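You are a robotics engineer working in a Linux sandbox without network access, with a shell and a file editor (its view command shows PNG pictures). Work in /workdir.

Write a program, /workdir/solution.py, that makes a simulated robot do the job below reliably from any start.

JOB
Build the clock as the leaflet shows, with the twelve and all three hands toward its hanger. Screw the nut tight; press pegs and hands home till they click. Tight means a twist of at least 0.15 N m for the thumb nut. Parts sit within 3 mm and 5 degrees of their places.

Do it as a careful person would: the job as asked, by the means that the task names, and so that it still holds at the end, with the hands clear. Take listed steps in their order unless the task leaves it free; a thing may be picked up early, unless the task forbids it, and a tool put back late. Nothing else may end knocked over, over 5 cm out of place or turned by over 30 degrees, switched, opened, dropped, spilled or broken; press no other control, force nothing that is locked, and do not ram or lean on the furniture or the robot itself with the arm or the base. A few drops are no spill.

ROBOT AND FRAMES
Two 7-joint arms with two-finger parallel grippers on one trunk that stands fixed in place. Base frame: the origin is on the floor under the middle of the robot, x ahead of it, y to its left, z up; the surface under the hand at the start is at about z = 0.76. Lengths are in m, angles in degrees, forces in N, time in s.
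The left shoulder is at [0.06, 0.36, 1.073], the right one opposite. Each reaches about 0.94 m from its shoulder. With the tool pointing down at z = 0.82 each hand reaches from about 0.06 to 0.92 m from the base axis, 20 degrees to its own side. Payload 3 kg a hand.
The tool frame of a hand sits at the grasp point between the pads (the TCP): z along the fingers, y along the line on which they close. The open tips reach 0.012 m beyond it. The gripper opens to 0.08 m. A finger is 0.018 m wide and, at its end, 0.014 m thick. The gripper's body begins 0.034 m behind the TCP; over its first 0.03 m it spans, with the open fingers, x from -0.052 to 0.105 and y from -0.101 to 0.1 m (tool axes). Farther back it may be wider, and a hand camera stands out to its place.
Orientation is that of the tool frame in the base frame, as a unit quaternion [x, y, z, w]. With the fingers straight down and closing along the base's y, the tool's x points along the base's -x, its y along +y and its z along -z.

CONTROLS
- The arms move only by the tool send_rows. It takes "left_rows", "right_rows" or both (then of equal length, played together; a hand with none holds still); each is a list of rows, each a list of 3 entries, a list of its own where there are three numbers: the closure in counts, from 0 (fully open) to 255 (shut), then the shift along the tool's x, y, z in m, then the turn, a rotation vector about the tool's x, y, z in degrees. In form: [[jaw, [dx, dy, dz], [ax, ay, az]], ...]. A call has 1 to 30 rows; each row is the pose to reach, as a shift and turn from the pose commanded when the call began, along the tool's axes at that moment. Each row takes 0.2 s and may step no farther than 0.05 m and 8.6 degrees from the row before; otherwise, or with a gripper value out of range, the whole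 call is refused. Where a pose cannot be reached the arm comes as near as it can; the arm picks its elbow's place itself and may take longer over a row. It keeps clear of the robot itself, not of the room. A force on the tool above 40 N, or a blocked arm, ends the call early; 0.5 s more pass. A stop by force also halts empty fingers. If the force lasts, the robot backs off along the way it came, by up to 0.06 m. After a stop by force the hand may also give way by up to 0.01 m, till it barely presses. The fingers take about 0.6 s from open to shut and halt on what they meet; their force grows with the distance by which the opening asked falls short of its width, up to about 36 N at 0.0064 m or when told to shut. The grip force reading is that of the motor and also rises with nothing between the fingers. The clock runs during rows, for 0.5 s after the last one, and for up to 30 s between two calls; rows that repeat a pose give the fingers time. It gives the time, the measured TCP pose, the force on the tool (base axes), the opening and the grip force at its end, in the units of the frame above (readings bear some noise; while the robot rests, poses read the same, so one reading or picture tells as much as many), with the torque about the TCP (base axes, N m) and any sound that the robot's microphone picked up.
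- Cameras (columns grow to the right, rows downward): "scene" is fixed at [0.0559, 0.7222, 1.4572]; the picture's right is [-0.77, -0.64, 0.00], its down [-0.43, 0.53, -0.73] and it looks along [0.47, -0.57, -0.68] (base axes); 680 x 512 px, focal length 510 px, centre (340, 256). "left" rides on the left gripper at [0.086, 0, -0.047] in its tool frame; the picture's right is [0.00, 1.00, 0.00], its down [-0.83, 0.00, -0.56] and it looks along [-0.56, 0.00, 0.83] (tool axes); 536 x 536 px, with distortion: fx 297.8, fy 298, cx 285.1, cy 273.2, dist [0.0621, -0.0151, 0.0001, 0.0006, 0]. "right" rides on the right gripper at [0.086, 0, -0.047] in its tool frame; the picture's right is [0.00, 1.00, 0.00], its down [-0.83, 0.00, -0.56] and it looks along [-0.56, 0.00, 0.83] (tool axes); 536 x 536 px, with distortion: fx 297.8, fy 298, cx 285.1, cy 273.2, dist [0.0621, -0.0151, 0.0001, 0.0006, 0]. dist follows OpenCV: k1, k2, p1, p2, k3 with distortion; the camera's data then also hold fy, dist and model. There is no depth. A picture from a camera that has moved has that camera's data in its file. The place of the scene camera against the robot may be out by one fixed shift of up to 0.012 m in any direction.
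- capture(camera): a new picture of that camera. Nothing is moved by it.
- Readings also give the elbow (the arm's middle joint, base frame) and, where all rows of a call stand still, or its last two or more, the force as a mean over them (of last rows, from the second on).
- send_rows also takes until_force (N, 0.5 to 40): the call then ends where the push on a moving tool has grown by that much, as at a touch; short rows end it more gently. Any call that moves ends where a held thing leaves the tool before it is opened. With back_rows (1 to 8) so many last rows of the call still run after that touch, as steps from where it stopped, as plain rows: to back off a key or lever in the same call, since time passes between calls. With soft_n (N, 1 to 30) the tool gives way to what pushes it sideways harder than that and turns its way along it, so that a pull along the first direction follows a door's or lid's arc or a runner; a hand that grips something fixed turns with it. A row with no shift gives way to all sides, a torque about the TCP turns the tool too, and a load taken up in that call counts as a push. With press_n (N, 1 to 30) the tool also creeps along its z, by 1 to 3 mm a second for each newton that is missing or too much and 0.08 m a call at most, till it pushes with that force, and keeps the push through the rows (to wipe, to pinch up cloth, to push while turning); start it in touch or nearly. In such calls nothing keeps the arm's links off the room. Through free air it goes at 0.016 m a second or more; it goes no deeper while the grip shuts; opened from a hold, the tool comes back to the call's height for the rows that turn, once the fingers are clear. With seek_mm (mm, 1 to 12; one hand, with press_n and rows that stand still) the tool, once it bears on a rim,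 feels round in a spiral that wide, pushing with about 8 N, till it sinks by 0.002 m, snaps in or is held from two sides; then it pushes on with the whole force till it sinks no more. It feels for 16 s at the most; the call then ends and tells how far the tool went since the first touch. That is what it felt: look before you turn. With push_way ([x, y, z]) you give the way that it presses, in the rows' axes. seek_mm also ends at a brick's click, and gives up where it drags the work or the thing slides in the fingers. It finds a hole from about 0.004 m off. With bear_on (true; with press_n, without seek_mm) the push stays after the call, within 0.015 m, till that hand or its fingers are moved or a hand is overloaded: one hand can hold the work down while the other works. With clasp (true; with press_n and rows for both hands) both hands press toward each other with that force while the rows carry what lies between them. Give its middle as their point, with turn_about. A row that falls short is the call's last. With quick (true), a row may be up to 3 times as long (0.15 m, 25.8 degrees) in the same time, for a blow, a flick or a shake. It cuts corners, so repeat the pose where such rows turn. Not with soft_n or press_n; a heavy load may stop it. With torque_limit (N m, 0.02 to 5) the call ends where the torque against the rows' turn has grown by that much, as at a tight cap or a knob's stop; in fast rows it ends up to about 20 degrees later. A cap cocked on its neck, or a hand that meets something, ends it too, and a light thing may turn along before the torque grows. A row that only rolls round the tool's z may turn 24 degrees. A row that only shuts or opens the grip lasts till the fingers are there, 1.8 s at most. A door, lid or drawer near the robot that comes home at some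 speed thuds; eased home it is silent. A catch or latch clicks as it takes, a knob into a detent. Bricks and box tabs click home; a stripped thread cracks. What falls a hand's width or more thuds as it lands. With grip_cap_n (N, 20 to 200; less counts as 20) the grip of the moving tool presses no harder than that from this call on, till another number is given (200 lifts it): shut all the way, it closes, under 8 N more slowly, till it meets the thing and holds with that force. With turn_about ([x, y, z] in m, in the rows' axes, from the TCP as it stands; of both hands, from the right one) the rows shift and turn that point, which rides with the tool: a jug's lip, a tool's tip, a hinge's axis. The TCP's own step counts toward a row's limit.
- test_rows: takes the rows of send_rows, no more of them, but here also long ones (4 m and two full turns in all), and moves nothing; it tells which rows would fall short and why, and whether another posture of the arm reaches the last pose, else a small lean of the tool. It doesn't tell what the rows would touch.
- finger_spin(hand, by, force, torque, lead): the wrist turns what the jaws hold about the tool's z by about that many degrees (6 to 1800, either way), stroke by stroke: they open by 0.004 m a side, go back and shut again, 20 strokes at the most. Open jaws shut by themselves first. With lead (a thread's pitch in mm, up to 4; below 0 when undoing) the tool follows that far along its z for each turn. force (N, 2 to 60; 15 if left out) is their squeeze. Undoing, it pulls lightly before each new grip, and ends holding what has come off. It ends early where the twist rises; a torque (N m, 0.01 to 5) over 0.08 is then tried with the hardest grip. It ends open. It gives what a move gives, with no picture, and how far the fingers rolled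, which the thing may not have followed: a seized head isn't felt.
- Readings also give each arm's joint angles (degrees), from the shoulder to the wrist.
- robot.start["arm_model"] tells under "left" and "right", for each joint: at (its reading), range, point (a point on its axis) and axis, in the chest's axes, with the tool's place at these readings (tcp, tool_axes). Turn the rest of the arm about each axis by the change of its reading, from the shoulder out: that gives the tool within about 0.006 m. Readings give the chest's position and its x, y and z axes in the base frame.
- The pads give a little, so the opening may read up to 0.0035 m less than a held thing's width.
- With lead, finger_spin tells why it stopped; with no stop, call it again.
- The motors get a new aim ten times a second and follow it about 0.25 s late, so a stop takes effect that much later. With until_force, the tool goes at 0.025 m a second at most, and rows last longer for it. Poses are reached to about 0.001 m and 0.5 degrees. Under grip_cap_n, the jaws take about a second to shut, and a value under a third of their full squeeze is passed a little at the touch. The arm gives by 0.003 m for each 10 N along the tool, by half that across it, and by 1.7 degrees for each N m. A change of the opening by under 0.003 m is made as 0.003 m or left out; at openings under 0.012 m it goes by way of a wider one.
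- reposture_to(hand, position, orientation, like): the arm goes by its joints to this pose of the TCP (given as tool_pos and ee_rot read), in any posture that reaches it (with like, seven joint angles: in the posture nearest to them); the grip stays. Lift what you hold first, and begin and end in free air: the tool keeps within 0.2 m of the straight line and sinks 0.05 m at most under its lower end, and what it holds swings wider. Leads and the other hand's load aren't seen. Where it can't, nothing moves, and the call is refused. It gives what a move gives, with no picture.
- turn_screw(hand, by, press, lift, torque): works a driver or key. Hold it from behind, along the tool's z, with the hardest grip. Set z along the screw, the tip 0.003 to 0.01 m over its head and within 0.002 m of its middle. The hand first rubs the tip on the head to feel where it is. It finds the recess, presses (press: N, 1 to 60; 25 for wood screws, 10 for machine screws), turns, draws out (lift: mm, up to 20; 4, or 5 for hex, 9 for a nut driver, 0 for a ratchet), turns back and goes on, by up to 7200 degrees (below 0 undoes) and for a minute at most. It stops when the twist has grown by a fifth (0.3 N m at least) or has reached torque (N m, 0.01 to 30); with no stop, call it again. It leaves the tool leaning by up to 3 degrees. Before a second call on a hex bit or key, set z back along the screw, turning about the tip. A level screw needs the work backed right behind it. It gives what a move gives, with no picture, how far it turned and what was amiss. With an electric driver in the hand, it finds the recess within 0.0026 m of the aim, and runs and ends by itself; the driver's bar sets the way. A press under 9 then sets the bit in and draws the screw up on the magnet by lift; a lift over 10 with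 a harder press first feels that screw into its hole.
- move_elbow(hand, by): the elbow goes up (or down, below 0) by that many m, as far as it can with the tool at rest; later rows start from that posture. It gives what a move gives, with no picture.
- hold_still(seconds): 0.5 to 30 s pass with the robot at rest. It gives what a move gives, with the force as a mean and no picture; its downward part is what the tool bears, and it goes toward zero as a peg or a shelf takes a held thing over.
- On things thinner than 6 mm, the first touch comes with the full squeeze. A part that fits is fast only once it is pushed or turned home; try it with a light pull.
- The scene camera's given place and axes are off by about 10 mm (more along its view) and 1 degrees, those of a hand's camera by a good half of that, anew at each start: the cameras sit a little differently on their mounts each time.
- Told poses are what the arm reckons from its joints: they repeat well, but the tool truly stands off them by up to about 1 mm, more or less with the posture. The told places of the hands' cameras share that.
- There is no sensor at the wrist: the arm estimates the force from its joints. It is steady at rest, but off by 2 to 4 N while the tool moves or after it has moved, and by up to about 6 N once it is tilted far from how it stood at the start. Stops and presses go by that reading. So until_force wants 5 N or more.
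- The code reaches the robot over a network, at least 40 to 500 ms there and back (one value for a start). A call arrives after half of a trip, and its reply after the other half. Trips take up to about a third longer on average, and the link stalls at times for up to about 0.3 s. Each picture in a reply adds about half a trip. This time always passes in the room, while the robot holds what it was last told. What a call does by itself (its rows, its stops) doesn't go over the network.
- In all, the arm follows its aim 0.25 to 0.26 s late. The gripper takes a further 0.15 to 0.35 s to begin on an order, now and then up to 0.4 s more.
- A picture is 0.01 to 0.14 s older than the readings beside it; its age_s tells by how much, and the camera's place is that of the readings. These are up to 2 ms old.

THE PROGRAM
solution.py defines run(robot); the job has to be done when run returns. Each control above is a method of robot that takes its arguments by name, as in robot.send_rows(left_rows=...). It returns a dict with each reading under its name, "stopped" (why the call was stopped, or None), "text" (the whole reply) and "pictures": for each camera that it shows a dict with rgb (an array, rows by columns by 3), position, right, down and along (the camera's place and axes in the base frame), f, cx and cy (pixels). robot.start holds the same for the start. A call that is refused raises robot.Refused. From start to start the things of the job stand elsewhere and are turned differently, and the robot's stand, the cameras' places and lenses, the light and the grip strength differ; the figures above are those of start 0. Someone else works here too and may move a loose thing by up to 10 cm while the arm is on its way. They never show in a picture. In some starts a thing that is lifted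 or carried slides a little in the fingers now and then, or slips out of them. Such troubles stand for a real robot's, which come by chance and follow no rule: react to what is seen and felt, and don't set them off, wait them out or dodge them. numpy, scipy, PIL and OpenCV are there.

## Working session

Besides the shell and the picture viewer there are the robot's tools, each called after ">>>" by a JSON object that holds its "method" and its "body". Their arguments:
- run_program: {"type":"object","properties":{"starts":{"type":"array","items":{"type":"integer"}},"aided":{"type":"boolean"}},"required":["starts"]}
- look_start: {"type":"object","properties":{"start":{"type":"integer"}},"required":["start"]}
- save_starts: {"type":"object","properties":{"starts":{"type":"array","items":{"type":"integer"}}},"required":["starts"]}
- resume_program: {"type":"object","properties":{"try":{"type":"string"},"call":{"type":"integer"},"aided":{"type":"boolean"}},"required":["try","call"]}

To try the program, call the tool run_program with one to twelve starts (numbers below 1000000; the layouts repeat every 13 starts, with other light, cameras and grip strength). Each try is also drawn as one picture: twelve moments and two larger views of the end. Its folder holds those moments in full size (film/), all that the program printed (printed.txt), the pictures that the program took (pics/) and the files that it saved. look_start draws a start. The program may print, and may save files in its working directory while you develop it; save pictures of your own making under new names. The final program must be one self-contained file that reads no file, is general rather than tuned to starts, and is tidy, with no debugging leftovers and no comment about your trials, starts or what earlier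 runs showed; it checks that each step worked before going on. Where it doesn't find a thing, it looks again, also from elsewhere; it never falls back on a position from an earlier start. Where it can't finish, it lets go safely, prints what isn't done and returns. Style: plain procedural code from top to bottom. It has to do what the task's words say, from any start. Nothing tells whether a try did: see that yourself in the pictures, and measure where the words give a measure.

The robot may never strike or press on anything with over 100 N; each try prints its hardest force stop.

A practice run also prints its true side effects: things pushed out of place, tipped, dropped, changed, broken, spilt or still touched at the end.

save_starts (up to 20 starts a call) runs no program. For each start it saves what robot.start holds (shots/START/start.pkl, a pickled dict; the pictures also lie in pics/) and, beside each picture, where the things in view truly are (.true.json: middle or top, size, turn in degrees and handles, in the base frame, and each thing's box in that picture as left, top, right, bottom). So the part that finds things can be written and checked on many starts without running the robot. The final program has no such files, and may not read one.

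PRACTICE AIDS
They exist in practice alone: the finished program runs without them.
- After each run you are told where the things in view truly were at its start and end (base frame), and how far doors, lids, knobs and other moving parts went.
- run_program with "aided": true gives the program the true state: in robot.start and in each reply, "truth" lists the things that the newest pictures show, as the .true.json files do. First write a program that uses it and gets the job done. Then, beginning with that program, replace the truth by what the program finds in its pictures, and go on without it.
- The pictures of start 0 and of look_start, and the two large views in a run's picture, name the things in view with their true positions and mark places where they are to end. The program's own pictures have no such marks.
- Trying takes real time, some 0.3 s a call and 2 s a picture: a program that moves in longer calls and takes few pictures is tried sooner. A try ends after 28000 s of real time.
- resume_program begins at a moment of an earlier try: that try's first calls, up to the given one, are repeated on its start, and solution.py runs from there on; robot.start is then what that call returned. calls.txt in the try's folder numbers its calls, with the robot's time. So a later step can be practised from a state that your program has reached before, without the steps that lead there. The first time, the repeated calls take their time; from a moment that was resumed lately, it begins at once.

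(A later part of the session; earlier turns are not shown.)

```bash
cd /workdir/dev; cat src/e_find.py
```

```text
# ---------------------------------------------------------------- finding the board

def view_pose(target, distance, yaw, pitch):
    """The tool pose from which the hand camera looks at a point."""
    axes = attitude(yaw, pitch)
    return target - axes @ (distance * np.array([-0.56, 0, 0.83]) + CAMERA_AT), axes


def look_from(arm, poses, furniture=0.008):
    """Take a picture from the first of these poses that is free and in reach; None if none is."""
    points = carried_points(arm)
    for at, axes in poses:
        placed = points @ axes.T + at
        if 'at' in board and (clearances(placed, obstacles()).min() < 0.008 or room_to_furniture(placed) < furniture):
            continue
        joints = posture_for(arm, at, axes)
        if joints is not None and go_if_free(arm, joints, axes):
            return look(arm)
    return None


def balance_white(views, points):
    """Scale a camera's colours so that the mat, seen at these points, is grey."""
    state = arms[views[0]['arm']]
    samples = [sample(view, points) for view in views]
    middle = np.median(np.concatenate([colours[seen] for colours, seen in samples]), axis=0)
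    state['balance'] = (state['balance'] * middle[1] / middle).astype(np.float32)


def spot_board(view):
    """Make out the peg tray and the case in an overhead picture. Returns whether both show."""
    step, mat_height = 0.002, TABLE_HEIGHT - TABLE_TOP
    points = plane_points(np.array([0.55, 0, mat_height + TRAY_TOP]), np.eye(3), (0.35, 0.55), step)
    balance_white([view], points[100:250, 100:400])
    colours, seen = sample(view, points)
    light, redness, yellowness = tints(colours)
    usual = np.median(light[100:250, 100:400][seen[100:250, 100:400]])
    wood = seen & (redness > 0.1) & (yellowness > 0.1) & (light > usual - 0.4)
    wood = cv2.morphologyEx(ndimage.binary_fill_holes(wood).astype(np.uint8), cv2.MORPH_OPEN, disc(7))
    brown = (seen & (redness > 0.1) & (light < usual - 0.15)).astype(np.float32)
    ring = disc(0.088 / step).astype(np.float32)
    roundness = cv2.filter2D(brown + np.float32(0.3) * ~seen, -1, ring / ring.sum(),
                             borderType=cv2.BORDER_CONSTANT)
    for outline in cv2.findContours(wood, cv2.RETR_EXTERNAL, cv2.CHAIN_APPROX_NONE)[0]:
        corners = points[outline[:, 0, 1], outline[:, 0, 0], :2].astype(np.float32)
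        centre, sides, slant = cv2.minAreaRect(corners)
        if np.abs(np.sort(sides) - [2 * TRAY[2], 2 * TRAY[3]]).max() < 0.015 and roundness.max() > 0.5:
            case = points[np.unravel_index(roundness.argmax(), roundness.shape)]
            axes = turn(Z, wrap(slant + (90 if sides[0] > sides[1] else 0), 180))
            board.update(at=np.array([*centre, mat_height]), axes=axes, hanger=axes[:, 0])
            board['shaft'] = at_height(rays_to_height(camera_pose(view)[0], case, CASE_RIM / 2), 0)
            return True
    return False


def find_board():
    for arm in ARMS:
        set_opening(arm, FULL_OPENING)
    for x, y in ((0.52, -0.06), (0.58, -0.15), (0.46, -0.1), (0.52, 0.04), (0.5, -0.3)):
        view = look_from('right', [(np.array([x, y, 1.11]), attitude(0, 30))])
        if view and spot_board(view):
            return
    raise Setback('the peg tray and the case are not in sight')


def fit_holes(views, pattern, at, axes, slack, tolerances, calibration=()):
    """Fit a flat pattern of holes to the dark spots in the views, more strictly round by round.

    `slack` tells how far it may shift and turn; where it is 0 the pose is held. With a calibration,
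    that of the camera is fitted too. Returns the pose, the calibration and how many spots agree.
    """
    slack = np.r_[slack, [0.02, 0.02, 0.02, 2, 2, 2][:len(calibration)]]

    def holes(change):
        return pattern @ (turn(change[3:6], 1) @ axes).T + at + change[:3]

    def residuals(shares):
        change = shares * slack
        trial = calibration + change[6:] if len(calibration) else None
        return np.concatenate([(project(view, holes(change)[which], trial) - seen).ravel() * 2
                               for view, seen, which in pixels] + [shares])

    for tolerance in tolerances:
        pixels, half = [], np.abs(pattern[:, :2]).max(0) + tolerance + 0.008
        for view in views:
            spots = np.reshape(dark_spots(view, at, axes, half), (-1, 3))
            apart = norm(spots[:, None] - holes(0 * slack), axis=2)
            near = apart.min(1) < tolerance
            pixels.append((view, project(view, spots[near]), apart.argmin(1)[near]))
        fit = least_squares(residuals, 0 * slack, loss='soft_l1')
        change = fit.x * slack
        at, axes, calibration = at + change[:3], turn(change[3:6], 1) @ axes, calibration + change[6:]
    misses = norm(fit.fun[:-len(slack)].reshape(-1, 2), axis=1) / 2
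    return at, axes, calibration, int(np.sum(misses < 2))


def calibrate(arm):
    """Find how the camera sits on the hand, from the tray's holes seen from several sides.

    The first arm fixes the board frame; the other one's readings are shifted to agree with it.
    """
    state, views, offsets = arms[arm], [], []
    set_opening(arm, FULL_OPENING)
    for aside, yaw, pitch, distance in ((0.13, 0, 25, 0.24), (-0.13, 0, 25, 0.24), (0, -35, 10, 0.16),
                                        (0, 10, -5, 0.15), (0, 45, 32, 0.17), (0, 80, 0, 0.15), (0, 115, 22, 0.17)):
        target = from_board(0, aside if arm == ARMS[0] else max(aside, 0), TRAY_TOP)
        view = look_from(arm, [view_pose(target, distance, -SIDE[arm] * (yaw + extra), lean)
                               for extra in (0, 20, -20) for lean in (pitch, pitch / 2, 0)])
        if view:
            views.append(view)
            offsets.append(view['at'] - tool_pose(arm)[0])
    if len(views) < 4:
        raise Setback(f'the {arm} arm cannot look at the tray from enough sides')
    offset = np.mean(offsets, axis=0)
    for view in views:
        view['at'] = view['at'] - offset
    balance_white(views, plane_points(from_board(-0.13, -0.02, 0), board['axes'], (0.055, 0.14), 0.003))
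    at, axes, slack = from_board(0, 0, TRAY_TOP), board['axes'], [0.03, 0.03, 0, 0, 0, 10 * (arm == ARMS[0])]
    for tolerance in (0.021, 0.008, 0.002):
        at, axes, state['calibration'], count = fit_holes(
            views, TRAY_HOLES, at, axes, slack, [tolerance], state['calibration'])
    if count < 4 * len(views):
        raise Setback(f'the {arm} camera does not make out the holes of the tray')
    if arm == ARMS[0]:
        board.update(at=at - TRAY_TOP * Z, axes=axes)
    state['offset'] = state['offset'] + offset + level(at - board['at'])


# ---------------------------------------------------------------- finding the clock

def shaft_shape():
    """The shaft and what there is of gold round it at this stage, from the mat's level up."""
    fitted = board['fitted']
    foot = 47 if 'dial' in fitted else 29 if 'rubber washer' in fitted else 26
    rings = [piece + SEATS[name] * Z for name in ('brass washer', 'nut') if name in fitted
             for piece in KINDS[name]['shape']]
    return rings + [lathe((4, foot), (4, 59)), WHITE_STEP, lathe((1.5, 69), (1.5, 77))]


def screen_off(patch, shape, at, axes):
    """Leave out of a patch what this shape may cover."""
    covered = (silhouette(patch, shape, at, axes) > 0.1).astype(np.uint8)
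    patch['seen'] = patch['seen'] & (cv2.dilate(covered, disc(0.0008 / patch['step'])) == 0)
    patch['mask'] = patch['mask'] * patch['seen']


def locate_shaft(views, search=0.0):
    """Measure where the shaft stands. Returns whether the pictures bear it out."""
    shape, guess = shaft_shape(), board['shaft']
    patches = []
    for view in views:
        patch = make_patch(view, guess + 0.055 * Z, 'gold', 0.034 + search, 0.0004 + search / 40)
        load = arms[view['arm']]['load']
        if load:
            screen_off(patch, KINDS[load['kind']]['shape'], view['at'] + view['axes'] @ load['at'],
                       view['axes'] @ load['axes'])
        for name, seat in SEATS.items():
            if name in POINTERS and name in board['fitted']:
                screen_off(patch, KINDS[name]['shape'], guess + seat * Z, turn(Z, heading(board['hanger'])))
        patches.append(patch)
    span = np.linspace(-1, 1, 9) * max(search, 0.004)
    start = min(guess + grid_points(span, span, [0]),
                key=lambda at: np.sum(mismatch(patches, shape, at, np.eye(3)) ** 2))
    at, axes, _ = fit_pose(patches, shape, at_height(start, 0), np.eye(3), [0.01, 0.01, 0.0003, 0, 0, 0])
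    found = overlap(patches, shape, at, axes) > 0.45
    if found:
        if 'face' in board:
            board['face'] = board['face'] + level(at - guess)
        board['shaft'] = at
    return found


def locate_hanger(view):
    """Find the way from the shaft to the brass hanger. Returns whether it shows."""
    bearings = np.radians(np.arange(0, 360, 0.25))
    ways = np.c_[np.cos(bearings), np.sin(bearings), 0 * bearings]
    radii = np.linspace(0.097, 0.126, 30)
    colours, seen = sample(view, at_height(board['shaft'], HANGER_TOP) + ways[:, None] * radii[:, None])
    gold = colour_mask(colours, seen, 'gold', 0.001).mean(1)
    share = ndimage.uniform_filter1d(gold, 52, mode='wrap')
    near = ways @ ways[share.argmax()] > np.cos(np.radians(8.5))
    if share.max() < 0.5 or seen[near].mean() < 0.98:
        return False
    board['hanger'] = unit(gold[near] @ ways[near])
    return True


def flower_turn(views, face, axes):
    """By how many degrees, in whole hours, the blue flower is from the x axis; None if glare hides it."""
    turns = np.arange(0, 360, 30)
    points = np.concatenate([plane_points(face + axes @ turn(Z, way) @ X * 0.038, axes, 0.008, 0.001)
                             for way in turns])
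    blueness = np.zeros(12)
    for view in views:
        colours, seen = sample(view, points)
        tint, shown = np.percentile(-tints(colours)[2].reshape(12, -1), 80, axis=1), seen.reshape(12, -1).all(1)
        if shown.sum() > 3:
            blueness = np.maximum(blueness, shown * (tint - np.percentile(tint[shown], 70)))
    second, first = np.sort(blueness)[-2:]
    return turns[blueness.argmax()] if first > max(0.15, second + 0.08) else None


def fit_dial_face(views, face, axes, lean):
    """Fit the dial's holes from a rough pose of its face. Returns how many agree, and that pose."""
    spots = [(spot - face) @ axes for view in views for spot in dark_spots(view, face, axes, 0.09)]
    phases = [np.exp(12j * np.radians(heading(spot))) for spot in spots if abs(norm(spot) - HOLE_RING) < 0.012]
    axes = axes @ turn(Z, np.angle(np.sum(phases), deg=True) / 12)
    face, axes, _, count = fit_holes(views, DIAL_HOLES, face, axes, [0.02, 0.02, 0.005, lean, lean, 20], (0.016, 0.003))
    return count, face, axes if angle_between(axes[:, 2], Z) > 2 else align(axes[:, 2], Z) @ axes


def dial_pose(views, face, axes, expected):
    """The pose of the dial with its x toward the twelve, or None.

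    The holes give its heading but for whole hours. The flower tells the twelve, or else the
    direction that is expected.
    """
    twelve = flower_turn(views, face, axes)
    if twelve is None and expected is not None and abs(wrap(heading(expected @ axes), 30)) < 6:
        twelve = 30 * round(heading(expected @ axes) / 30)
    return None if twelve is None else (face + 0.005 * axes[:, 2], axes @ turn(Z, twelve))


def dial_on_shaft(views):
    count, face, axes = fit_dial_face(views, at_height(board['shaft'], DIAL_FACE), np.eye(3), 0)
    return dial_pose(views, face, axes, board['hanger']) if count >= 6 else None


def spot_rim(views):
    """About where the face of the loose dial is, by its blue rim; or None."""
    step = 0.002
    points = plane_points(from_board(0, 0.25, 0.008), board['axes'], (0.35, 0.7), step)
    rim = disc(0.096 / step) - np.pad(disc(0.086 / step), 5)
    blue = np.max([colour_mask(*sample(view, points), 'blue', step) for view in views], axis=0)
    share = cv2.filter2D(blue, -1, rim / np.float32(rim.sum()), borderType=cv2.BORDER_CONSTANT)
    return points[np.unravel_index(share.argmax(), share.shape)] if share.max() > 0.1 else None


def fit_rim(views, middle):
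    """A rough pose of the dial's face near this place, in case it leans on something."""
    gaps = []       # for each pixel, how far it is from the middle of a blue band
    for view in views:
        blue = np.uint8(colour_mask(view['rgb'] * arms[view['arm']]['balance'], view['open'], 'blue', 0.002) > 0.5)
        outside, inside = (cv2.distanceTransform(mask, cv2.DIST_L2, 5) for mask in (1 - blue, blue))
        gaps.append(np.where(view['open'], np.clip(outside - inside + 3, 0, 200), 10))

    def misses(change):
        rim = DIAL_RIM @ turn([*change[3:], 0], 1).T + middle + change[:3]
        return np.concatenate([ndimage.map_coordinates(gap, project(view, rim).T[::-1], order=1, cval=10)
                               for view, gap in zip(views, gaps)])

    fit = min((least_squares(misses, [x, y, 0.04, *lean], loss='cauchy', f_scale=6, x_scale=[0.01] * 3 + [5] * 2,
                             bounds=([-0.12, -0.12, -0.01, -40, -40], [0.12, 0.12, 0.09, 40, 40]))
               for x, y, _ in grid_points([-0.03, 0.03], [-0.03, 0.03], [0])
               for lean in ((20, 0), (0, 20), (-20, 0), (0, -20))), key=lambda fit: fit.cost)
    return middle + fit.x[:3], turn([*fit.x[3:], 0], 1)


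def find_dial(views, before=None):
    """The loose dial as a part, or None. `before` is how it was last seen."""
    starts = [(before['at'] - 0.005 * before['axes'][:, 2], before['axes'])] if before else []
    middle = spot_rim(views)
    if middle is not None:
        starts += [(middle, np.eye(3)), fit_rim(views, middle)]
    if not starts:
        return None
    count, face, axes = max((fit_dial_face(views, *start, 5) for start in starts), key=lambda fit: fit[0])
    if count < 6:
        return {'kind': 'dial', 'at': starts[0][0] + 0.005 * Z, 'axes': starts[0][1], 'twelve known': False}
    unmoved = before and before['twelve known'] and norm(face - starts[0][0]) < 0.01
    pose = dial_pose(views, face, axes, before['axes'][:, 0] if unmoved else None)
    at, axes = pose or (face + 0.005 * axes[:, 2], axes)
    return {'kind': 'dial', 'at': at, 'axes': axes, 'twelve known': bool(pose)}


# ---------------------------------------------------------------- finding loose parts

def come_to_ground(eye, point):
    """The place on this line of sight that lies just over the tray, the mat or the like."""
    for top in sorted({solid[5] for solid in supports()}, reverse=True):
        spot = rays_to_height(eye, point, top + 0.005)
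        if ground_height(spot) >= top:
            break
    return spot


def sightings_in(view, colour, centre, half):
    """Places where a patch of this colour is thick enough for a head or a hub, with its size."""
    step = 0.001
    points = plane_points(at_height(centre, 0.005), board['axes'], half, step)
    eye = camera_pose(view)[0]
    mask = fill_holes(colour_mask(*sample(view, points), colour, step)) > 0.5
    if colour == 'gold':
        mask &= ~on_hanger(eye, points)
    depth = cv2.distanceTransform(mask.astype(np.uint8), cv2.DIST_L2, 5) * step
    peaks = (depth > 0.0036) & (depth < 0.022) & (depth >= cv2.dilate(depth, disc(6)) - 0.0003)
    labels, count = ndimage.label(peaks, np.ones((3, 3)))
    middles = np.round(ndimage.center_of_mass(peaks, labels, range(1, count + 1))).astype(int)
    return [(depth[row, column], come_to_ground(eye, points[row, column])) for row, column in middles]


def could_be_loose(spot):
    """Whether a part might lie here, and not a piece of the clock, the leaflet or the floor."""
    x, y, _ = to_board(spot)
    on_table = x > TABLE_EDGE - 0.003 and y > TABLE_END
    on_leaflet = x > 0.2 and y > 0.1
    on_shaft = norm(level(spot - board['shaft'])) < 0.022
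    seated = any(norm(level(spot - hole_at(hour))) < 0.011 for hour in board['pegs'])
    return on_table and not (on_leaflet or on_shaft or seated)


def resting_poses(name, spot):
    """The ways in which such a part can lie at a place, as (shape, position, axes)."""
    kind, ground = KINDS[name], ground_height(spot)
    shape = kind['shape']
    flat, side = (at_height(spot, ground + kind[size] / 2) for size in ('height', 'width'))
    if 'washer' in name:
        on_post = min(norm(to_board(spot)[:2] - centre) for centre in POSTS) < 0.008
        return [(shape, flat + on_post * POST_TOP * Z, np.eye(3))]
    if name == 'nut':
        return [(shape, flat, np.eye(3))] + [(shape, side, turn(Z, yaw) @ turn(Y, 90)) for yaw in range(0, 180, 30)]
    if 'peg' in name:
        poses = [(shape, side, turn(Z, yaw) @ turn(Y, 90)) for yaw in range(0, 360, 20)]
        poses += [(shape, side, turn(Z, yaw) @ turn(Y, 134)) for yaw in range(0, 360, 30)]     # on the bevel
        holes = [from_board(*hole) for hole in TRAY_HOLES] + [hole_at(hour) for hour in range(12) if 'face' in board]
        if norm(level(spot - holes), axis=1).min() < 0.009:
            return poses + [([PEG_HEAD], flat, np.eye(3))]
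        return poses + [(shape, flat, turn(X, 180)), (shape, at_height(spot, ground + PEG_TIP), np.eye(3))]
    dip = np.degrees(kind['width'] / 2 / reach_of(shape))
    rolls = ((flat, np.eye(3)), (flat, turn(Y, 1.1 * dip) @ turn(X, 180)),
             (side, turn(Y, dip) @ turn(X, 90)), (side, turn(Y, dip) @ turn(X, -90)))
    return [(shape, at, turn(Z, yaw) @ roll) for yaw in range(0, 360, 5) for at, roll in rolls]


def grounds_near(spot):
    return {ground_height(spot + shift) for shift in grid_points([-0.014, 0, 0.014], [-0.014, 0, 0.014], [0])}


def peg_kind(hour):
    return 'red peg' if hour % 3 == 0 else 'gold peg'


def still_loose(name):
    if 'peg' in name:
        return any(peg_kind(hour) == name for hour in range(1, 13) if hour not in board['pegs'])
    return name not in board['fitted']


def loose_patches(views, centre, colour, half, step):
    """Patches round a loose part, without the pegs of its colour that are home in the dial."""
    patches = [make_patch(view, centre, colour, half, step) for view in views]
    for hour in board['pegs']:
        if peg_kind(hour) == f'{colour} peg' and norm(hole_at(hour) - centre) < half + 0.03:
            for patch in patches:
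                screen_off(patch, [PEG_HEAD], hole_at(hour) + 0.006 * Z, np.eye(3))
    return patches


def best_guess(views, colour, spot, uneven):
    """The kind and the resting pose that explain the views best, with that pose roughly fitted."""
    guesses = []
    for name, kind in KINDS.items():
        if kind['colour'] != colour or not still_loose(name):
            continue
        half = 0.094 if name in POINTERS else 0.028
        patches = loose_patches(views, spot, colour, half, 0.001)
        blank = sum(np.sum((patch['mask'] * patch['weight']) ** 2) for patch in patches)
        poses, tried = resting_poses(name, spot), []
        if name not in POINTERS:
            poses = [(shape, fit_pose(patches, shape, at, axes, [0.01, 0.01, 0, 0, 0, 0], rounds=2)[0], axes)
                     for shape, at, axes in poses]
        for pose in sorted(poses, key=lambda pose: np.sum(mismatch(patches, *pose) ** 2)):
            if len(tried) < 6 and all(norm(rotation_vector(pose[2] @ other.T)) > 25 for other in tried):
                tried.append(pose[2])
                slack = [0.01, 0.01, 0.004 if uneven else 0.001, 1, 1, 30]
                at, axes, left = fit_pose(patches, *pose, slack, rounds=5)
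                # A loose peg nearly always lies on its side.
                unusual = pose[0] is PEG and abs(pose[2][2, 2]) > 0.1
                guesses.append((blank - left * (1.25 if unusual else 1), name, pose, at, axes))
    return max(guesses, key=lambda guess: guess[0])[1:] if guesses else None


def best_views(views, spot):
    """The three nearest views that show a place; of those from one side, only the newest."""
    chosen = []
    for view in reversed(views):
        eye = camera_pose(view)[0]
        in_sight = sample(view, plane_points(spot, np.eye(3), 0.006, 0.003))[1].mean() > 0.7
        if in_sight and all(norm(eye - other) > 0.03 for other, _ in chosen):
            chosen.append((eye, view))
    return [view for _, view in sorted(chosen, key=lambda choice: norm(choice[0] - spot))[:3]]


def identify(views, colour, spot):
    """The part of this colour that best explains what the views show at a place; or None."""
    views = best_views(views, spot)
    grounds = grounds_near(spot)
    uneven = len(grounds) > 1
    guess = views and best_guess(views, colour, spot, uneven)
    if not guess:
        return None
    name, (shape, rest_at, rest_axes), at, axes = guess
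    eye = camera_pose(views[0])[0]
    step = 0.0005 if norm(eye - spot) < 0.2 else 0.0008
    patches = loose_patches(views, at, colour, reach_of(shape) + 0.008, step)
    axes = axes @ align(rest_axes[2], axes[2])
    at, axes, left = fit_pose(patches, shape, at, axes, [0.01, 0.01, 0.003 if uneven else 0.001, 0, 0, 30])
    leaning = fit_pose(patches, shape, at, axes, [0.01, 0.01, 0.003, 12, 12, 30])
    leans = left - leaning[2] > (0.15 if uneven else 0.4) * left and norm(rotation_vector(leaning[1] @ axes.T)) > 6
    if leans:
        at, axes, _ = leaning
    quality = overlap(patches, shape, at, axes)
    # What a part rests on tells its height better than the pictures do.
    height = min((ground + height_of(rest_at) - ground_height(spot) for ground in grounds),
                 key=lambda height: abs(height - height_of(at)))
    if not leans and (len(views) == 1 or abs(height - height_of(at)) < 0.004):
        at = at_height(rays_to_height(eye, at, np.clip(height_of(at), height - 0.0015, height + 0.0015)), height)
    return {'kind': name, 'at': at, 'axes': axes, 'quality': quality} if quality > 0.5 else None


def covered_by_part(spot, found):
    solids = [solid for part in found for solid in part_solids(part)]
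    return bool(solids) and outline_distance(to_board(spot), solids).min() < 0.004


def find_parts(views, colours, centre, half):
    """All loose parts of these colours that the views show in a stretch of the table."""
    found = []
    for colour in colours:
        sightings = [each for view in views for each in sightings_in(view, colour, centre, half)]
        tried, same_colour = [], []
        for _, spot in sorted(sightings, key=lambda sighting: -sighting[0]):
            fresh = all(norm(spot - other) > 0.006 for other in tried) and not covered_by_part(spot, same_colour)
            if fresh and could_be_loose(spot):
                tried.append(spot)
                part = identify(views, colour, spot)
                if part and could_be_loose(part['at']) and not covered_by_part(part['at'], same_colour):
                    same_colour.append(part)
        found += same_colour
    return found


def look_over(closely=False):
    """Pictures of the whole work place."""
    if closely:
        stations = [(x, y, 0.24) for y in np.arange(-0.3, 0.7, 0.16) for x in (-0.14, 0.1)]
    else:
        stations = [(-0.04, y, 0.33) for y in (-0.2, -0.02, 0.17, 0.33, 0.52)]
    views = []
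    for x, y, distance in stations:
        arm = 'right' if y < 0.2 else 'left'
        if reading(arm, 'finger_gap') < FULL_OPENING - 0.005:
            set_opening(arm, FULL_OPENING)
        views.append(look_from(arm, [view_pose(from_board(x + (30 - pitch) * 0.002, y, 0), distance, yaw, pitch)
                                     for yaw in (0, -40, 40) for pitch in (30, 20, 10, 0)]))
    return [view for view in views if view]


def list_parts(views):
    """List the loose parts anew."""
    inspected = [part for part in parts if part.get('looks')]
    parts.clear()
    dial = 'dial' not in board['fitted'] and find_dial(views)
    if dial and not (norm(level(dial['at'] - board['shaft'])) < 0.005 and dial['axes'][2, 2] > 0.997):
        parts.append(dial)
    for part in find_parts(views, ('gold', 'red', 'black'), from_board(0.03, 0.17, 0), (0.28, 0.64)):
        # What was seen from close by is trusted more, as long as the part has kept its place.
        parts.append(next((old for old in inspected if norm(old['at'] - part['at']) < 0.005), part))
```

```bash
cd /workdir/dev; cat src/f_grip.py
```

```text
# ---------------------------------------------------------------- choosing a grip

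HALF_GRIP = 0.0125      # at this depth the fingers leave half of a hub free for the other hand
STEM_MIDDLE = 0.0085    # from the middle of a peg's head
HEAD_ROOM = 0.0035      # the fingers come down beside a stem this far from its head


def grips_from_above(part):
    """Grips on a part that stands or lies flat, as (cost, use, axes, point held, width, depths)."""
    name, axis = part['kind'], part['axes'][:, 2]
    kind = KINDS[name]
    square = align(-Z, -np.sign(axis[2]) * axis)
    depths = {'dial': (0.011, 0.012), 'rubber washer': (0.008, 0.0095, 0.0113),
              'brass washer': (0.009, 0.0105, 0.0118)}.get(name, (0.009, 0.0105, 0.012, 0.0135))
    for count in range(24):
        yaw, ready, cost = 15 * count, axis[2] > np.cos(np.radians(9)) or name == 'dial', 0
        if name in POINTERS:
            # A hub is eight-sided and lies still in the fingers only by its flats.
            from_blade = 22.5 + yaw
            yaw, ready = heading(part['axes'][:, 0]) + from_blade, ready and count % 3 == 0
            cost = 2 * (abs(wrap(from_blade, 180)) > 45) + 0.5 * (abs(wrap(from_blade)) < 90)
        if name in POINTERS and axis[2] < 0 and count % 3 == 0:
            yield cost, 'turn over', square @ attitude(yaw), part['at'], kind['width'], (HALF_GRIP,)
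        if 'peg' in name and axis[2] < 0:
            yield 0, 'hand over', square @ attitude(yaw), part['at'] - STEM_MIDDLE * axis, STEM_WIDTH, (0.0095,)
        for pitch in (0, 20, -15, 35):
            yield (cost + abs(pitch) / 15, 'fit' if ready and pitch == 0 else 'shift',
                   square @ attitude(yaw, pitch), part['at'], kind['width'], depths)


def grips_from_the_side(part):
    """Grips on a part whose axis lies level, in the same form."""
    kind, at, axis = KINDS[part['kind']], part['at'], part['axes'][:, 2]
    peg = 'peg' in part['kind']
    depths = (0.0072, 0.0085, 0.0095, 0.0105)
    for yaw in (heading(axis), heading(axis) + 180):
        for pitch in (0, -12, 10, 25):
            for roll in (0, -12, 12, -22, 22):
                cost, axes = abs(pitch) / 15 + abs(roll) / 10, attitude(yaw, pitch, roll)
                if peg:
                    # The pads' edges hold the stem. The other hand can take a head that points away.
                    stem = at - STEM_MIDDLE * axis - 0.0065 * np.sign(axis @ axes[:, 0]) * axes[:, 0]
                    use = 'hand over' if -16 < peg_lean(axes.T @ axis) < 13 else 'shift'
                    yield cost, use, axes, stem, STEM_WIDTH, depths
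                if part['kind'] not in POINTERS:
                    yield cost + 0.5, 'shift', axes, at, kind['width'], (*depths, 0.012, 0.013)
                for skew in (-30, 30) if peg and abs(roll) < 20 else ():
                    yield cost + 4, 'shift', attitude(yaw + skew, pitch, roll), at, 0.0165, (0.0085, 0.012)
            ends = (at - 0.0035 * axis, PEG_LENGTH, (0.0065, 0.009, 0.0115)) if peg else (
                at, kind['height'], (0.0065, 0.009, 0.012, 0.0145))
            yield (abs(pitch) / 15 + peg, 'shift', attitude(yaw + 90, pitch), *ends)


def peg_lean(axis):
    """The slope of a peg in the tool frame: 0 with its head away from the camera, -90 with it ahead."""
    return np.degrees(np.arctan2(-axis[2], -axis[0]))


def grip_options(part, shift_only):
    """Every grip on a part, the least awkward first."""
    options = []
    styles = grips_from_above(part) if abs(part['axes'][2, 2]) > 0.75 else grips_from_the_side(part)
    for cost, use, axes, point, width, depths in styles:
        centred = width == STEM_WIDTH or part['kind'] == 'dial'
        slide = HEAD_ROOM * part['axes'][:, 2] * (width == STEM_WIDTH)
        for aside in (0,) if centred else (0, -0.0035, 0.0035, -0.006, 0.006):
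            purpose = 'shift' if aside or shift_only else use
            for depth in depths:
                for spare, squeeze in ((0.008, 0), (0.005, 1)):
                    options.append({
                        'cost': (cost + 6 * (purpose == 'shift') + 300 * abs(aside)
                                 + 400 * (depth - depths[0]) + squeeze + (purpose == 'shift' and centred)),
                        'use': purpose, 'axes': axes, 'at': point - axes @ [aside, 0, depth] - slide,
                        'slide': slide, 'width': width, 'opening': width + spare})
    return sorted(options, key=lambda option: option['cost'])


def crowding(points, axes, solids):
    """A cost for how close these points of the gripper come to other things on their way there."""
    if axes[2, 2] > -0.99:
        points = np.r_[points, points - 0.012 * axes[:, 2], points - 0.03 * axes[:, 2]]
    room, furniture = clearances(points, solids), room_to_furniture(points)
    if room.min() < -0.002 or furniture < FURNITURE_LEEWAY:
        return np.inf
    beside = solids[:, 5] > height_of(points).min()
    return (5000 * max(0, -room.min()) + 500 * max(0, 0.003 - room[beside].min(initial=1))
            + 120 * max(0, 0.025 - furniture))


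def solids_near(at, target=None):
    solids = obstacles(target)
    return solids[outline_distance(to_board(at), solids) < 0.14]


def effort(arm, joints):
    """A cost for a posture: far off, stretched out, near a joint's end, or where no way led before."""
    low, high = np.transpose(robot_state['model'][arm]['range'])
    spare = np.minimum(joints - low, high - joints).min()
    blocked = sum(which == arm and norm(level(at - forward(arm, joints)[0])) < 0.1 for which, at in board['blocked'])
    return (np.abs(joints - reading(arm, 'joint angles')).max() / 150 + max(0, 15 - spare) / 10
            + max(0, 120 - joints[3]) / 40 + abs(joints[2]) / 25 + 3 * min(blocked, 3))


def hold_of(part, grip):
    """How the part will lie in the tool frame once the pads have squared it."""
    at, axes = grip['axes'].T @ (part['at'] - grip['at']), grip['axes'].T @ part['axes']
    axis = axes[:, 2]
    if abs(axis[1]) > 0.7:
        squared = align(axis, np.sign(axis[1]) * Y)
    else:
        squared, at = align(axis, unit(axis * [1, 0, 1])), at * [1, 0, 1]
    lying = align(part['axes'][:, 2], np.sign(part['axes'][2, 2]) * Z if abs(part['axes'][2, 2]) > 0.75
                  else unit(level(part['axes'][:, 2])))
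    return {'kind': part['kind'], 'at': at, 'axes': squared @ axes, 'width': grip['width'],
            'resting': lying @ grip['axes']}


def plan_grip(part, goal, shift_only, before=None):
    """The best grip of either arm on a part that is to end at `goal`, or None; ties go to the one before."""
    solids = solids_near(part['at'], part)
    best, postures = {'cost': np.inf}, {}
    for option in grip_options(part, shift_only):
        if option['cost'] >= best['cost']:
            break
        at, axes = option['at'], option['axes']
        swept = np.r_[gripper_points(option['opening']) @ axes.T + at,
                      gripper_points(option['width']) @ axes.T + at + option['slide']]
        cost = option['cost'] + crowding(swept, axes, solids)
        cost += sum(2.5 for old in board['failed grips'] if alike(option, old, 0.006, 10))
        cost += before is not None and not alike(option, before, np.inf, 10)
        for arm in ARMS if cost < best['cost'] else ():
            key = (arm, axes.tobytes(), option['use'])
            if key not in postures:
                postures[key] = posture_for(arm, at, axes)
                if (postures[key] is None or posture_for(arm, at - 0.05 * axes[:, 2], axes) is None
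                        or option['use'] == 'fit' and not plan_placing(arm, hold_of(part, option), goal)):
                    postures[key] = None
            if postures[key] is not None and cost + effort(arm, postures[key]) < best['cost']:
                best = {**option, 'arm': arm, 'cost': cost + effort(arm, postures[key])}
    return best if 'arm' in best else None


def alike(first, second, distance, degrees):
    return (norm(first['at'] - second['at']) < distance
            and norm(rotation_vector(first['axes'] @ second['axes'].T)) < degrees)


def holding_axes(load, yaw):
    """Tool axes that hold the load level, for a hand or the dial with its x at this heading."""
    axes = align(attitude(0) @ load['axes'][:, 2], Z) @ attitude(0)
    directed = load['kind'] in POINTERS or load['kind'] == 'dial'
    return turn(Z, yaw - directed * heading(axes @ load['axes'][:, 0])) @ axes


def plan_placing(arm, load, goal):
    """Tool axes and a posture that hold the load over its place; None if there are none."""
    name = load['kind']
    directed = name in POINTERS or name == 'dial'
    solids = solids_near(goal)
    hover = goal + 0.04 * Z if 'peg' in name else at_height(goal, SHAFT_TOP + 0.025)
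    plans = []
    for yaw in [heading(board['hanger'])] if directed else range(0, 360, 15):
        axes = holding_axes(load, yaw)
        cost = crowding((gripper_points(0.024) - load['at']) @ axes.T + goal, axes, solids) if 'peg' in name else 0
        plans.append((cost, axes))
    best = (np.inf, None, None)
    for cost, axes in sorted(plans, key=lambda plan: plan[0]):
        joints = posture_for(arm, hover - axes @ load['at'], axes) if cost < best[0] else None
        if joints is not None:
            cost += effort(arm, joints) + (abs(joints[6] + 45) / 40 if name == 'nut' else 0)
            best = min(best, (cost, axes, joints), key=lambda plan: plan[0])
    return best[1:] if best[0] < np.inf else None


# ---------------------------------------------------------------- picking up and putting down

def forget(part):
    parts[:] = [other for other in parts if other is not part]


def find_twelve(dial):
    """Look at the whole dial from one side after another, till no glare hides its flower."""
    for yaw, pitch in ((0, 10), (-60, 10), (60, 10), (-120, 15), (0, 40), (180, 15)):
        poses = [view_pose(dial['at'], 0.22, yaw, pitch)]
        view = look_from('left', poses) or look_from('right', poses)
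        dial.update(view and find_dial([view], dial) or {})
        if dial['twelve known']:
            return
    raise Setback('the twelve of the dial does not show')


def look_again_at_dial(dial, views):
    dial.update(find_dial(views, dial))
    if not dial['twelve known']:
        raise Setback('the dial is not where it was')


def look_again(part, views):
    """Bring a part and its neighbours up to date. Views from before it moved are dropped."""
    colour = KINDS[part['kind']]['colour']
    others = [other for other in parts if other is not part and other['kind'] != 'dial']
    for half in (0.025, 0.13):
        found = [each for each in find_parts(views[-1:], [colour], part['at'], half)
                 if all(norm(each['at'] - other['at']) > 0.009 for other in others)]
        if found:
            break
    else:
        forget(part)
        raise Setback(f'the {part["kind"]} is not where it was')
    newest = min(found, key=lambda each: norm(each['at'] - part['at']))
    both = identify(views, colour, newest['at']) if len(views) > 1 else None
    if not both or both['quality'] < newest['quality'] - 0.15 and norm(newest['at'] - part['at']) > 0.003:
        del views[:-1]
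        both = newest
    part.update(both, looks=part.get('looks', 0) + 1)
    for other in others:
        if norm(other['at'] - part['at']) < 0.05 and other['kind'] not in POINTERS:
            again = identify(views, KINDS[other['kind']]['colour'], other['at'])
            if again and again['kind'] == other['kind'] and norm(again['at'] - other['at']) < 0.007:
                other.update(again)


def approach(part, goal, shift_only=False):
    """Look at a part from far and near over its grip, till the plan holds. Returns the grip, or None."""
    if part.get('twelve known') is False:
        find_twelve(part)
    views = []
    grip = plan_grip(part, goal, shift_only)
    for _ in range(6):
        if not grip:
            return None
        arm, at, axes = grip['arm'], grip['at'], grip['axes']
        steps_back = ((0.06, 0.09), (0.03, 0.11), (0, 0.09), (0, 0.05))
        if part['kind'] == 'dial':
            views, steps_back = [], ((0.09, 0.16), (0.05, 0.16), *steps_back)
        poses = [(at - axes @ [aside, 0, back], axes) for aside, back in steps_back]
        far = look_from(arm, poses) or look_from(arm, poses + [(at + 0.05 * Z, axes)], FURNITURE_LEEWAY)
        if not far:
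            raise Setback(f'there is no room to look at the {part["kind"]}')
        views.append(far)
        for near in (False, True):
            if near:
                raised = grip['at'] - 0.07 * grip['axes'][:, 2]
                if norm(level(raised - arms[arm]['at'])) > 0.01:
                    move(arm, raised, grip['axes'], grip['opening'] + 0.012, step=0.03)
                move(arm, grip['at'] - 0.035 * grip['axes'][:, 2], grip['axes'], grip['opening'], until_force=12)
                views.append(look(arm))
            (look_again_at_dial if part['kind'] == 'dial' else look_again)(part, views)
            before, grip = grip, plan_grip(part, goal, shift_only, grip)
            if not grip or grip['arm'] != arm or not alike(grip, before, 0.012 if near else 0.03, 12 if near else 32):
                break
        else:
            return grip
        if near:
            back_off(arm, 0.04)
    raise Setback(f'the {part["kind"]} does not keep its place')


def fingers_close_on(arm, width):
    """Shut the fingers. Returns whether they meet a thing of this width; the pads give a little."""
    return abs(set_opening(arm, 0) + 0.0012 - width) < 0.0028


def pick_up(part, grip):
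    """Go down from the last look, grip the part and lift it."""
    arm, at, axes = grip['arm'], grip['at'], grip['axes']
    move(arm, at - 0.02 * axes[:, 2], axes, grip['opening'], step=0.01)
    blocked = reach_in(arm, at) > 0.002
    held_at = arms[arm]['at'] + grip['slide']
    if grip['slide'].any() and not blocked:
        # Half shut, the fingers go along the stem till their edges lie against the head.
        set_opening(arm, STEM_WIDTH + 0.003)
        move(arm, arms[arm]['at'] + 1.3 * grip['slide'], step=0.002, until_force=6)
    if blocked or not fingers_close_on(arm, grip['width']):
        board['failed grips'].append(grip)
        set_opening(arm, grip['opening'])
        raise Setback(f'the fingers did not close on the {part["kind"]}')
    arms[arm]['load'] = hold_of(part, {**grip, 'at': held_at})
    forget(part)
    carry(arm, arms[arm]['at'] - 0.04 * axes[:, 2], step=0.02)


def see_load(view):
    """Measure how the part lies in the fingers; it may have slid."""
    load = arms[view['arm']]['load']
    kind = KINDS[load['kind']]
    at, axes = view['at'] + view['axes'] @ load['at'], view['axes'] @ load['axes']
    middle, half, slack = at, reach_of(kind['shape']) + 0.008, [0.0005, 0.0003, 0.001, 0, 2, 0]
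    if load['kind'] in POINTERS:
        # One picture does not tell a blade's tilt from its heading, and the heading is what counts.
        middle, half, slack[4:] = at + 0.52 * half * axes[:, 0], 0.55 * half, [0, 5]
    patches = [make_patch(view, middle, kind['colour'], half, 0.0005)]
    at, axes, _ = fit_pose(patches, kind['shape'], at, axes, slack, view['axes'])
    if overlap(patches, kind['shape'], at, axes) > 0.6:
        load.update(at=view['axes'].T @ (at - view['at']), axes=view['axes'].T @ axes)


def free_spots(near, room):
    """Places on the mat with this much room round them, the nearest first; none lately tried."""
    local = grid_points(np.arange(MAT_EDGE + 0.055, 0.09, 0.015), np.arange(-0.16, 0.6, 0.015), [0])
    local = local[outline_distance(local, obstacles()[2:]).min(1) > room]
    spots = local @ board['axes'].T + board['at']
    for tried in board['tried places'][-3:]:
        spots = spots[norm(level(spots - tried), axis=1) > 0.03]
    return spots[np.argsort(norm(spots - near, axis=1))]


def put_down(arm):
    """Lay the load on a free piece of the mat, the way up that suits the next grip."""
    load = arms[arm]['load']
    name, shape = load['kind'], KINDS[load['kind']]['shape']
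    rise = (load['resting'] @ load['axes'])[2, 2]
    topple = rise < -0.75 if 'peg' in name else abs(rise) < 0.75
    opening = 0.045 if topple else load['width'] + 0.01
    outline = np.concatenate(shape) @ load['axes'].T + load['at']
    solids = obstacles()
    room = 0.1 if name == 'dial' else 0.06 if topple else 0.04
    for spot in free_spots(arms[arm]['at'], room)[::3][:25]:
        plans = []
        for spin in range(0, 360, 30):
            axes = turn(Z, spin) @ load['resting']
            lowest = min((outline @ axes[2]).min(), (gripper_points(opening) @ axes[2]).min() - 0.0005)
            at = spot - level(axes @ load['at']) - lowest * Z
            placed = {'kind': name, 'at': at + axes @ load['at'], 'axes': axes @ load['axes']}
            feet = np.array(part_solids(placed))[:, :2]
            if (outline_distance(feet, solids[2:]).min() < 0.015 or outline_distance(feet, [MAT]).max() > -0.015
                    or crowding(gripper_points(opening) @ axes.T + at + 0.001 * Z, axes, solids) > 1):
                continue
            joints = posture_for(arm, at + 0.04 * Z, axes)
            if joints is not None and posture_for(arm, spot + 0.02 * Z, attitude(0)) is not None:
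                stem_away = 'peg' in name and -placed['axes'][:, 2] @ board['axes'][:, 0] > -0.3
                plans.append((effort(arm, joints) + 2 * stem_away, at, axes, joints, placed))
        if plans:
            break
    else:
        raise Setback(f'there is no free place for the {name}')
    _, at, axes, joints, placed = min(plans, key=lambda plan: plan[0])
    travel(arm, joints, axes)
    carry(arm, at + 0.012 * Z, step=0.02)
    # A touch would jolt the mat and could set other pegs rolling.
    carry(arm, at + 0.0015 * Z, step=0.004, until_force=TOUCH)
    let_go(arm, opening)
    if topple:
        placed['at'] = tip_over(arm, placed)
    move(arm, arms[arm]['at'] + 0.05 * Z)
    parts.append(placed)


def let_go(arm, opening):
    arms[arm]['load'] = None
    set_opening(arm, opening)


def tip_over(arm, part):
    """Push over a part that stands on its rim or on its head. Returns about where it lands."""
    kind, axis, closing = KINDS[part['kind']], part['axes'][:, 2], unit(level(arms[arm]['aim'][:, 1]))
    if 'peg' in part['kind']:
        way, height, half = -np.sign(closing @ board['axes'][:, 0] + 1e-6) * closing, 0.015, STEM_WIDTH / 2
    else:
        way, height, half = -unit(level(axis)), max(kind['height'] + 0.0015, kind['width'] / 2), kind['height'] / 2
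    start = at_height(part['at'], height + FINGER_TIP)
    move(arm, start, align(arms[arm]['aim'][:, 2], -Z) @ arms[arm]['aim'])
    sweep = 0.0225 - half + (1.25 if 'peg' in part['kind'] else 0.75) * kind['width']
    move(arm, start + way * sweep, step=0.004, until_force=TOUCH)
    return at_height(part['at'] + way * 0.85 * kind['width'], kind['height'] / 2)


def plan_shove(part):
    """The best way to push a part toward open ground, as (arm, axes, start, end); or None."""
    at, radius = part['at'], KINDS[part['kind']]['width'] / 2 + 0.004 * ('peg' in part['kind'])
    ground = ground_height(at)
    before = solids_near(at, part)
    forget(part)
    after = solids_near(at)
    parts.append(part)
    standing = after[after[:, 5] > ground + 0.002]
    shut = gripper_points(0)
    plans = []
    for bearing in range(0, 360, 15):
        way = turn(Z, bearing) @ X
        track = to_board(at + np.outer([0.008, 0.016, 0.024, 0.035], way))
        rooms = outline_distance(track, standing).min(1, initial=0.04)
        edge = -outline_distance(track[-1], [TABLE])[0]
        if rooms.min() < 0.005 or edge < 0.03:
            continue
        for yaw, half in ((0, 0.009), (90, 0.014), (180, 0.009), (270, 0.014)):
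            for pitch, roll in ((0, 0), (20, 0), (-15, 0), (0, 20), (0, -20)):
                axes = attitude(bearing + yaw, pitch, roll)
                for lift in (0.002, 0.005):
                    start = at_height(at - way * (radius + half + 0.002), ground + lift) - FINGER_TIP * axes[:, 2]
                    start = start + (ground + lift - height_of(shut @ axes.T + start).min()) * Z
                    stops = [shut @ axes.T + start + way * distance for distance in (0, 0.012, 0.024, 0.037)]
                    cost = crowding(stops[0], axes, before) + crowding(np.concatenate(stops[1:]), axes, after)
                    cost += (abs(pitch) + abs(roll)) / 20 + 200 * lift - 150 * min(rooms[-1], edge - 0.02, 0.03)
                    plans.append((cost, axes, start, start + 0.037 * way))
    for cost, axes, start, end in sorted(plans, key=lambda plan: plan[0])[:60]:
        for arm in sorted(ARMS, key=lambda arm: -SIDE[arm] * at[1]) if cost < np.inf else ():
            if all(posture_for(arm, stop, axes) is not None for stop in (start - 0.05 * axes[:, 2], start, end)):
                return arm, axes, start, end
    return None


def shove(part):
    """Push a part that the fingers cannot get round to where they can, with the shut finger tips."""
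    plan = part['kind'] != 'dial' and plan_shove(part)
    if not plan:
        raise Setback(f'the {part["kind"]} cannot be gripped where it lies')
    arm, axes, start, end = plan
    above = start - 0.05 * axes[:, 2]
    travel(arm, posture_for(arm, above, axes), axes)
    move(arm, above, axes, 0)
    move(arm, start - 0.025 * axes[:, 2], step=0.01)
    if reach_in(arm, start) < 0.003:
        move(arm, end, step=0.004, until_force=TOUCH)
        part.update(at=part['at'] + level(arms[arm]['at'] - start), looks=0)
    back_off(arm, 0.05)


def set_aside(part):
    """Lay a part on a free piece of the mat."""
    grip = approach(part, board['shaft'], shift_only=True)
    if grip:
        pick_up(part, grip)
        put_down(grip['arm'])
    else:
        shove(part)


def taking_pose(giver):
    """The tool pose in which the other hand takes the load.

    It takes a peg by the head, from the side, and anything else face to face.
    """
    state = arms[giver]
    load = state['load']
    if 'peg' in load['kind']:
        along = -load['axes'][:, 2]
        closing = unit(along * along[1] - Y)
        at, axes = load['at'] - 0.009 * along, np.c_[np.cross(closing, along), closing, along]
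    else:
        at, axes = np.array([load['at'][0], 0, 2 * FINGER_TIP + 0.0008]), turn(X, 180)
    return at, axes


def hand_over(giver):
    """Pass the load to the other hand: a peg to be held by its head, another part turned over."""
    taker, load = OTHER[giver], arms[giver]['load']
    name, width = load['kind'], KINDS[load['kind']]['width']
    yaw = heading(board['axes'][:, 0]) - 90 * SIDE[giver]
    lean = peg_lean(load['axes'][:, 2]) if 'peg' in name else -90
    meeting = from_board(0, -0.035, 0.1) if lean > -45 else from_board(0, 0.04, 0.16)
    axes = attitude(yaw, lean / 2 - 45)
    offset, relative = taking_pose(giver)
    waiting = meeting + axes @ (offset - 0.085 * relative[:, 2])
    postures = [posture_for(arm, at, way, (-20, 0, -40))
                for arm, at, way in ((giver, meeting, axes), (taker, waiting, axes @ relative))]
    if any(joints is None for joints in postures):
        raise Setback('the hands cannot meet over the tray')
    travel(giver, postures[0], axes)
    travel(taker, postures[1], axes @ relative, company=True)
    see_load(look(giver))
    offset, relative = taking_pose(giver)
    at, axes = arms[giver]['at'] + arms[giver]['axes'] @ offset, arms[giver]['axes'] @ relative
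    move(taker, at - 0.04 * axes[:, 2], axes, width + 0.012)
    look(taker)
    move(taker, at - 0.025 * axes[:, 2])
    missing = reach_in(taker, at)
    if missing:
        back_off(taker, 0.0008)
    if missing > 0.0025 or not fingers_close_on(taker, width):
        set_opening(taker, width + 0.012)
        check_load(back_off(taker, 0.07))
        raise Setback(f'the {taker} hand could not take the {name}')
    let_go(giver, load['width'] + 0.014)
    arms[taker]['load'] = {'kind': name, 'at': relative.T @ (load['at'] - offset), 'width': width,
                           'axes': relative.T @ load['axes'], 'resting': attitude(0)}
    carry(taker, at - 0.07 * axes[:, 2], step=0.025)
    return taker


def next_candidate(name):
    """The handiest part of this kind, or else one that looks much like it and is least examined."""
    for closely in (False, True, None):
        same = [part for part in parts if part['kind'] == name]
        similar = [part for part in parts if part['kind'] == LOOK_ALIKES.get(name) and part.get('looks', 0) < 2]
        if same or similar:
            return max(same, key=handiness) if same else min(similar, key=lambda part: part['quality'])
        if closely is not None:
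            list_parts(look_over(closely))
    raise Setback(f'no {name} is in sight')


def fetch(name, goal):
    """Get a part of this kind into the fingers, the right way up. Returns the arm."""
    for _ in range(7):
        part = next_candidate(name)
        board['tried places'].append(part['at'])
        elsewhere = [old for old in board['failed grips'] if norm(level(old['at'] - part['at'])) > 0.025]
        stubborn = len(board['failed grips']) - len(elsewhere) > 2 and plan_shove(part)
        grip = None if stubborn else approach(part, goal)
        if not grip:
            board['failed grips'] = elsewhere
            shove(part)
            continue
        if part['kind'] != name:
            back_off(grip['arm'], 0.04)
            continue
        pick_up(part, grip)
        if grip['use'] == 'fit':
            return grip['arm']
        if grip['use'] == 'hand over':
            return hand_over(grip['arm'])
        put_down(hand_over(grip['arm']) if grip['use'] == 'turn over' else grip['arm'])
    raise Setback(f'the {name} does not come to lie the right way up')


def handiness(part):
    """Higher for a part that has dropped on the dial, stands upright, lies free and is untried."""
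    others = [norm(other['at'] - part['at']) for other in parts if other is not part]
    visits = sum(norm(spot - part['at']) < 0.008 for spot in board['tried places'])
    return (4 * (height_of(part['at']) > DIAL_FACE) + (part['axes'][2, 2] > 0.9) / 2 + 10 * min([0.05] + others)
            + 2 * part.get('quality', 2) - visits)
```

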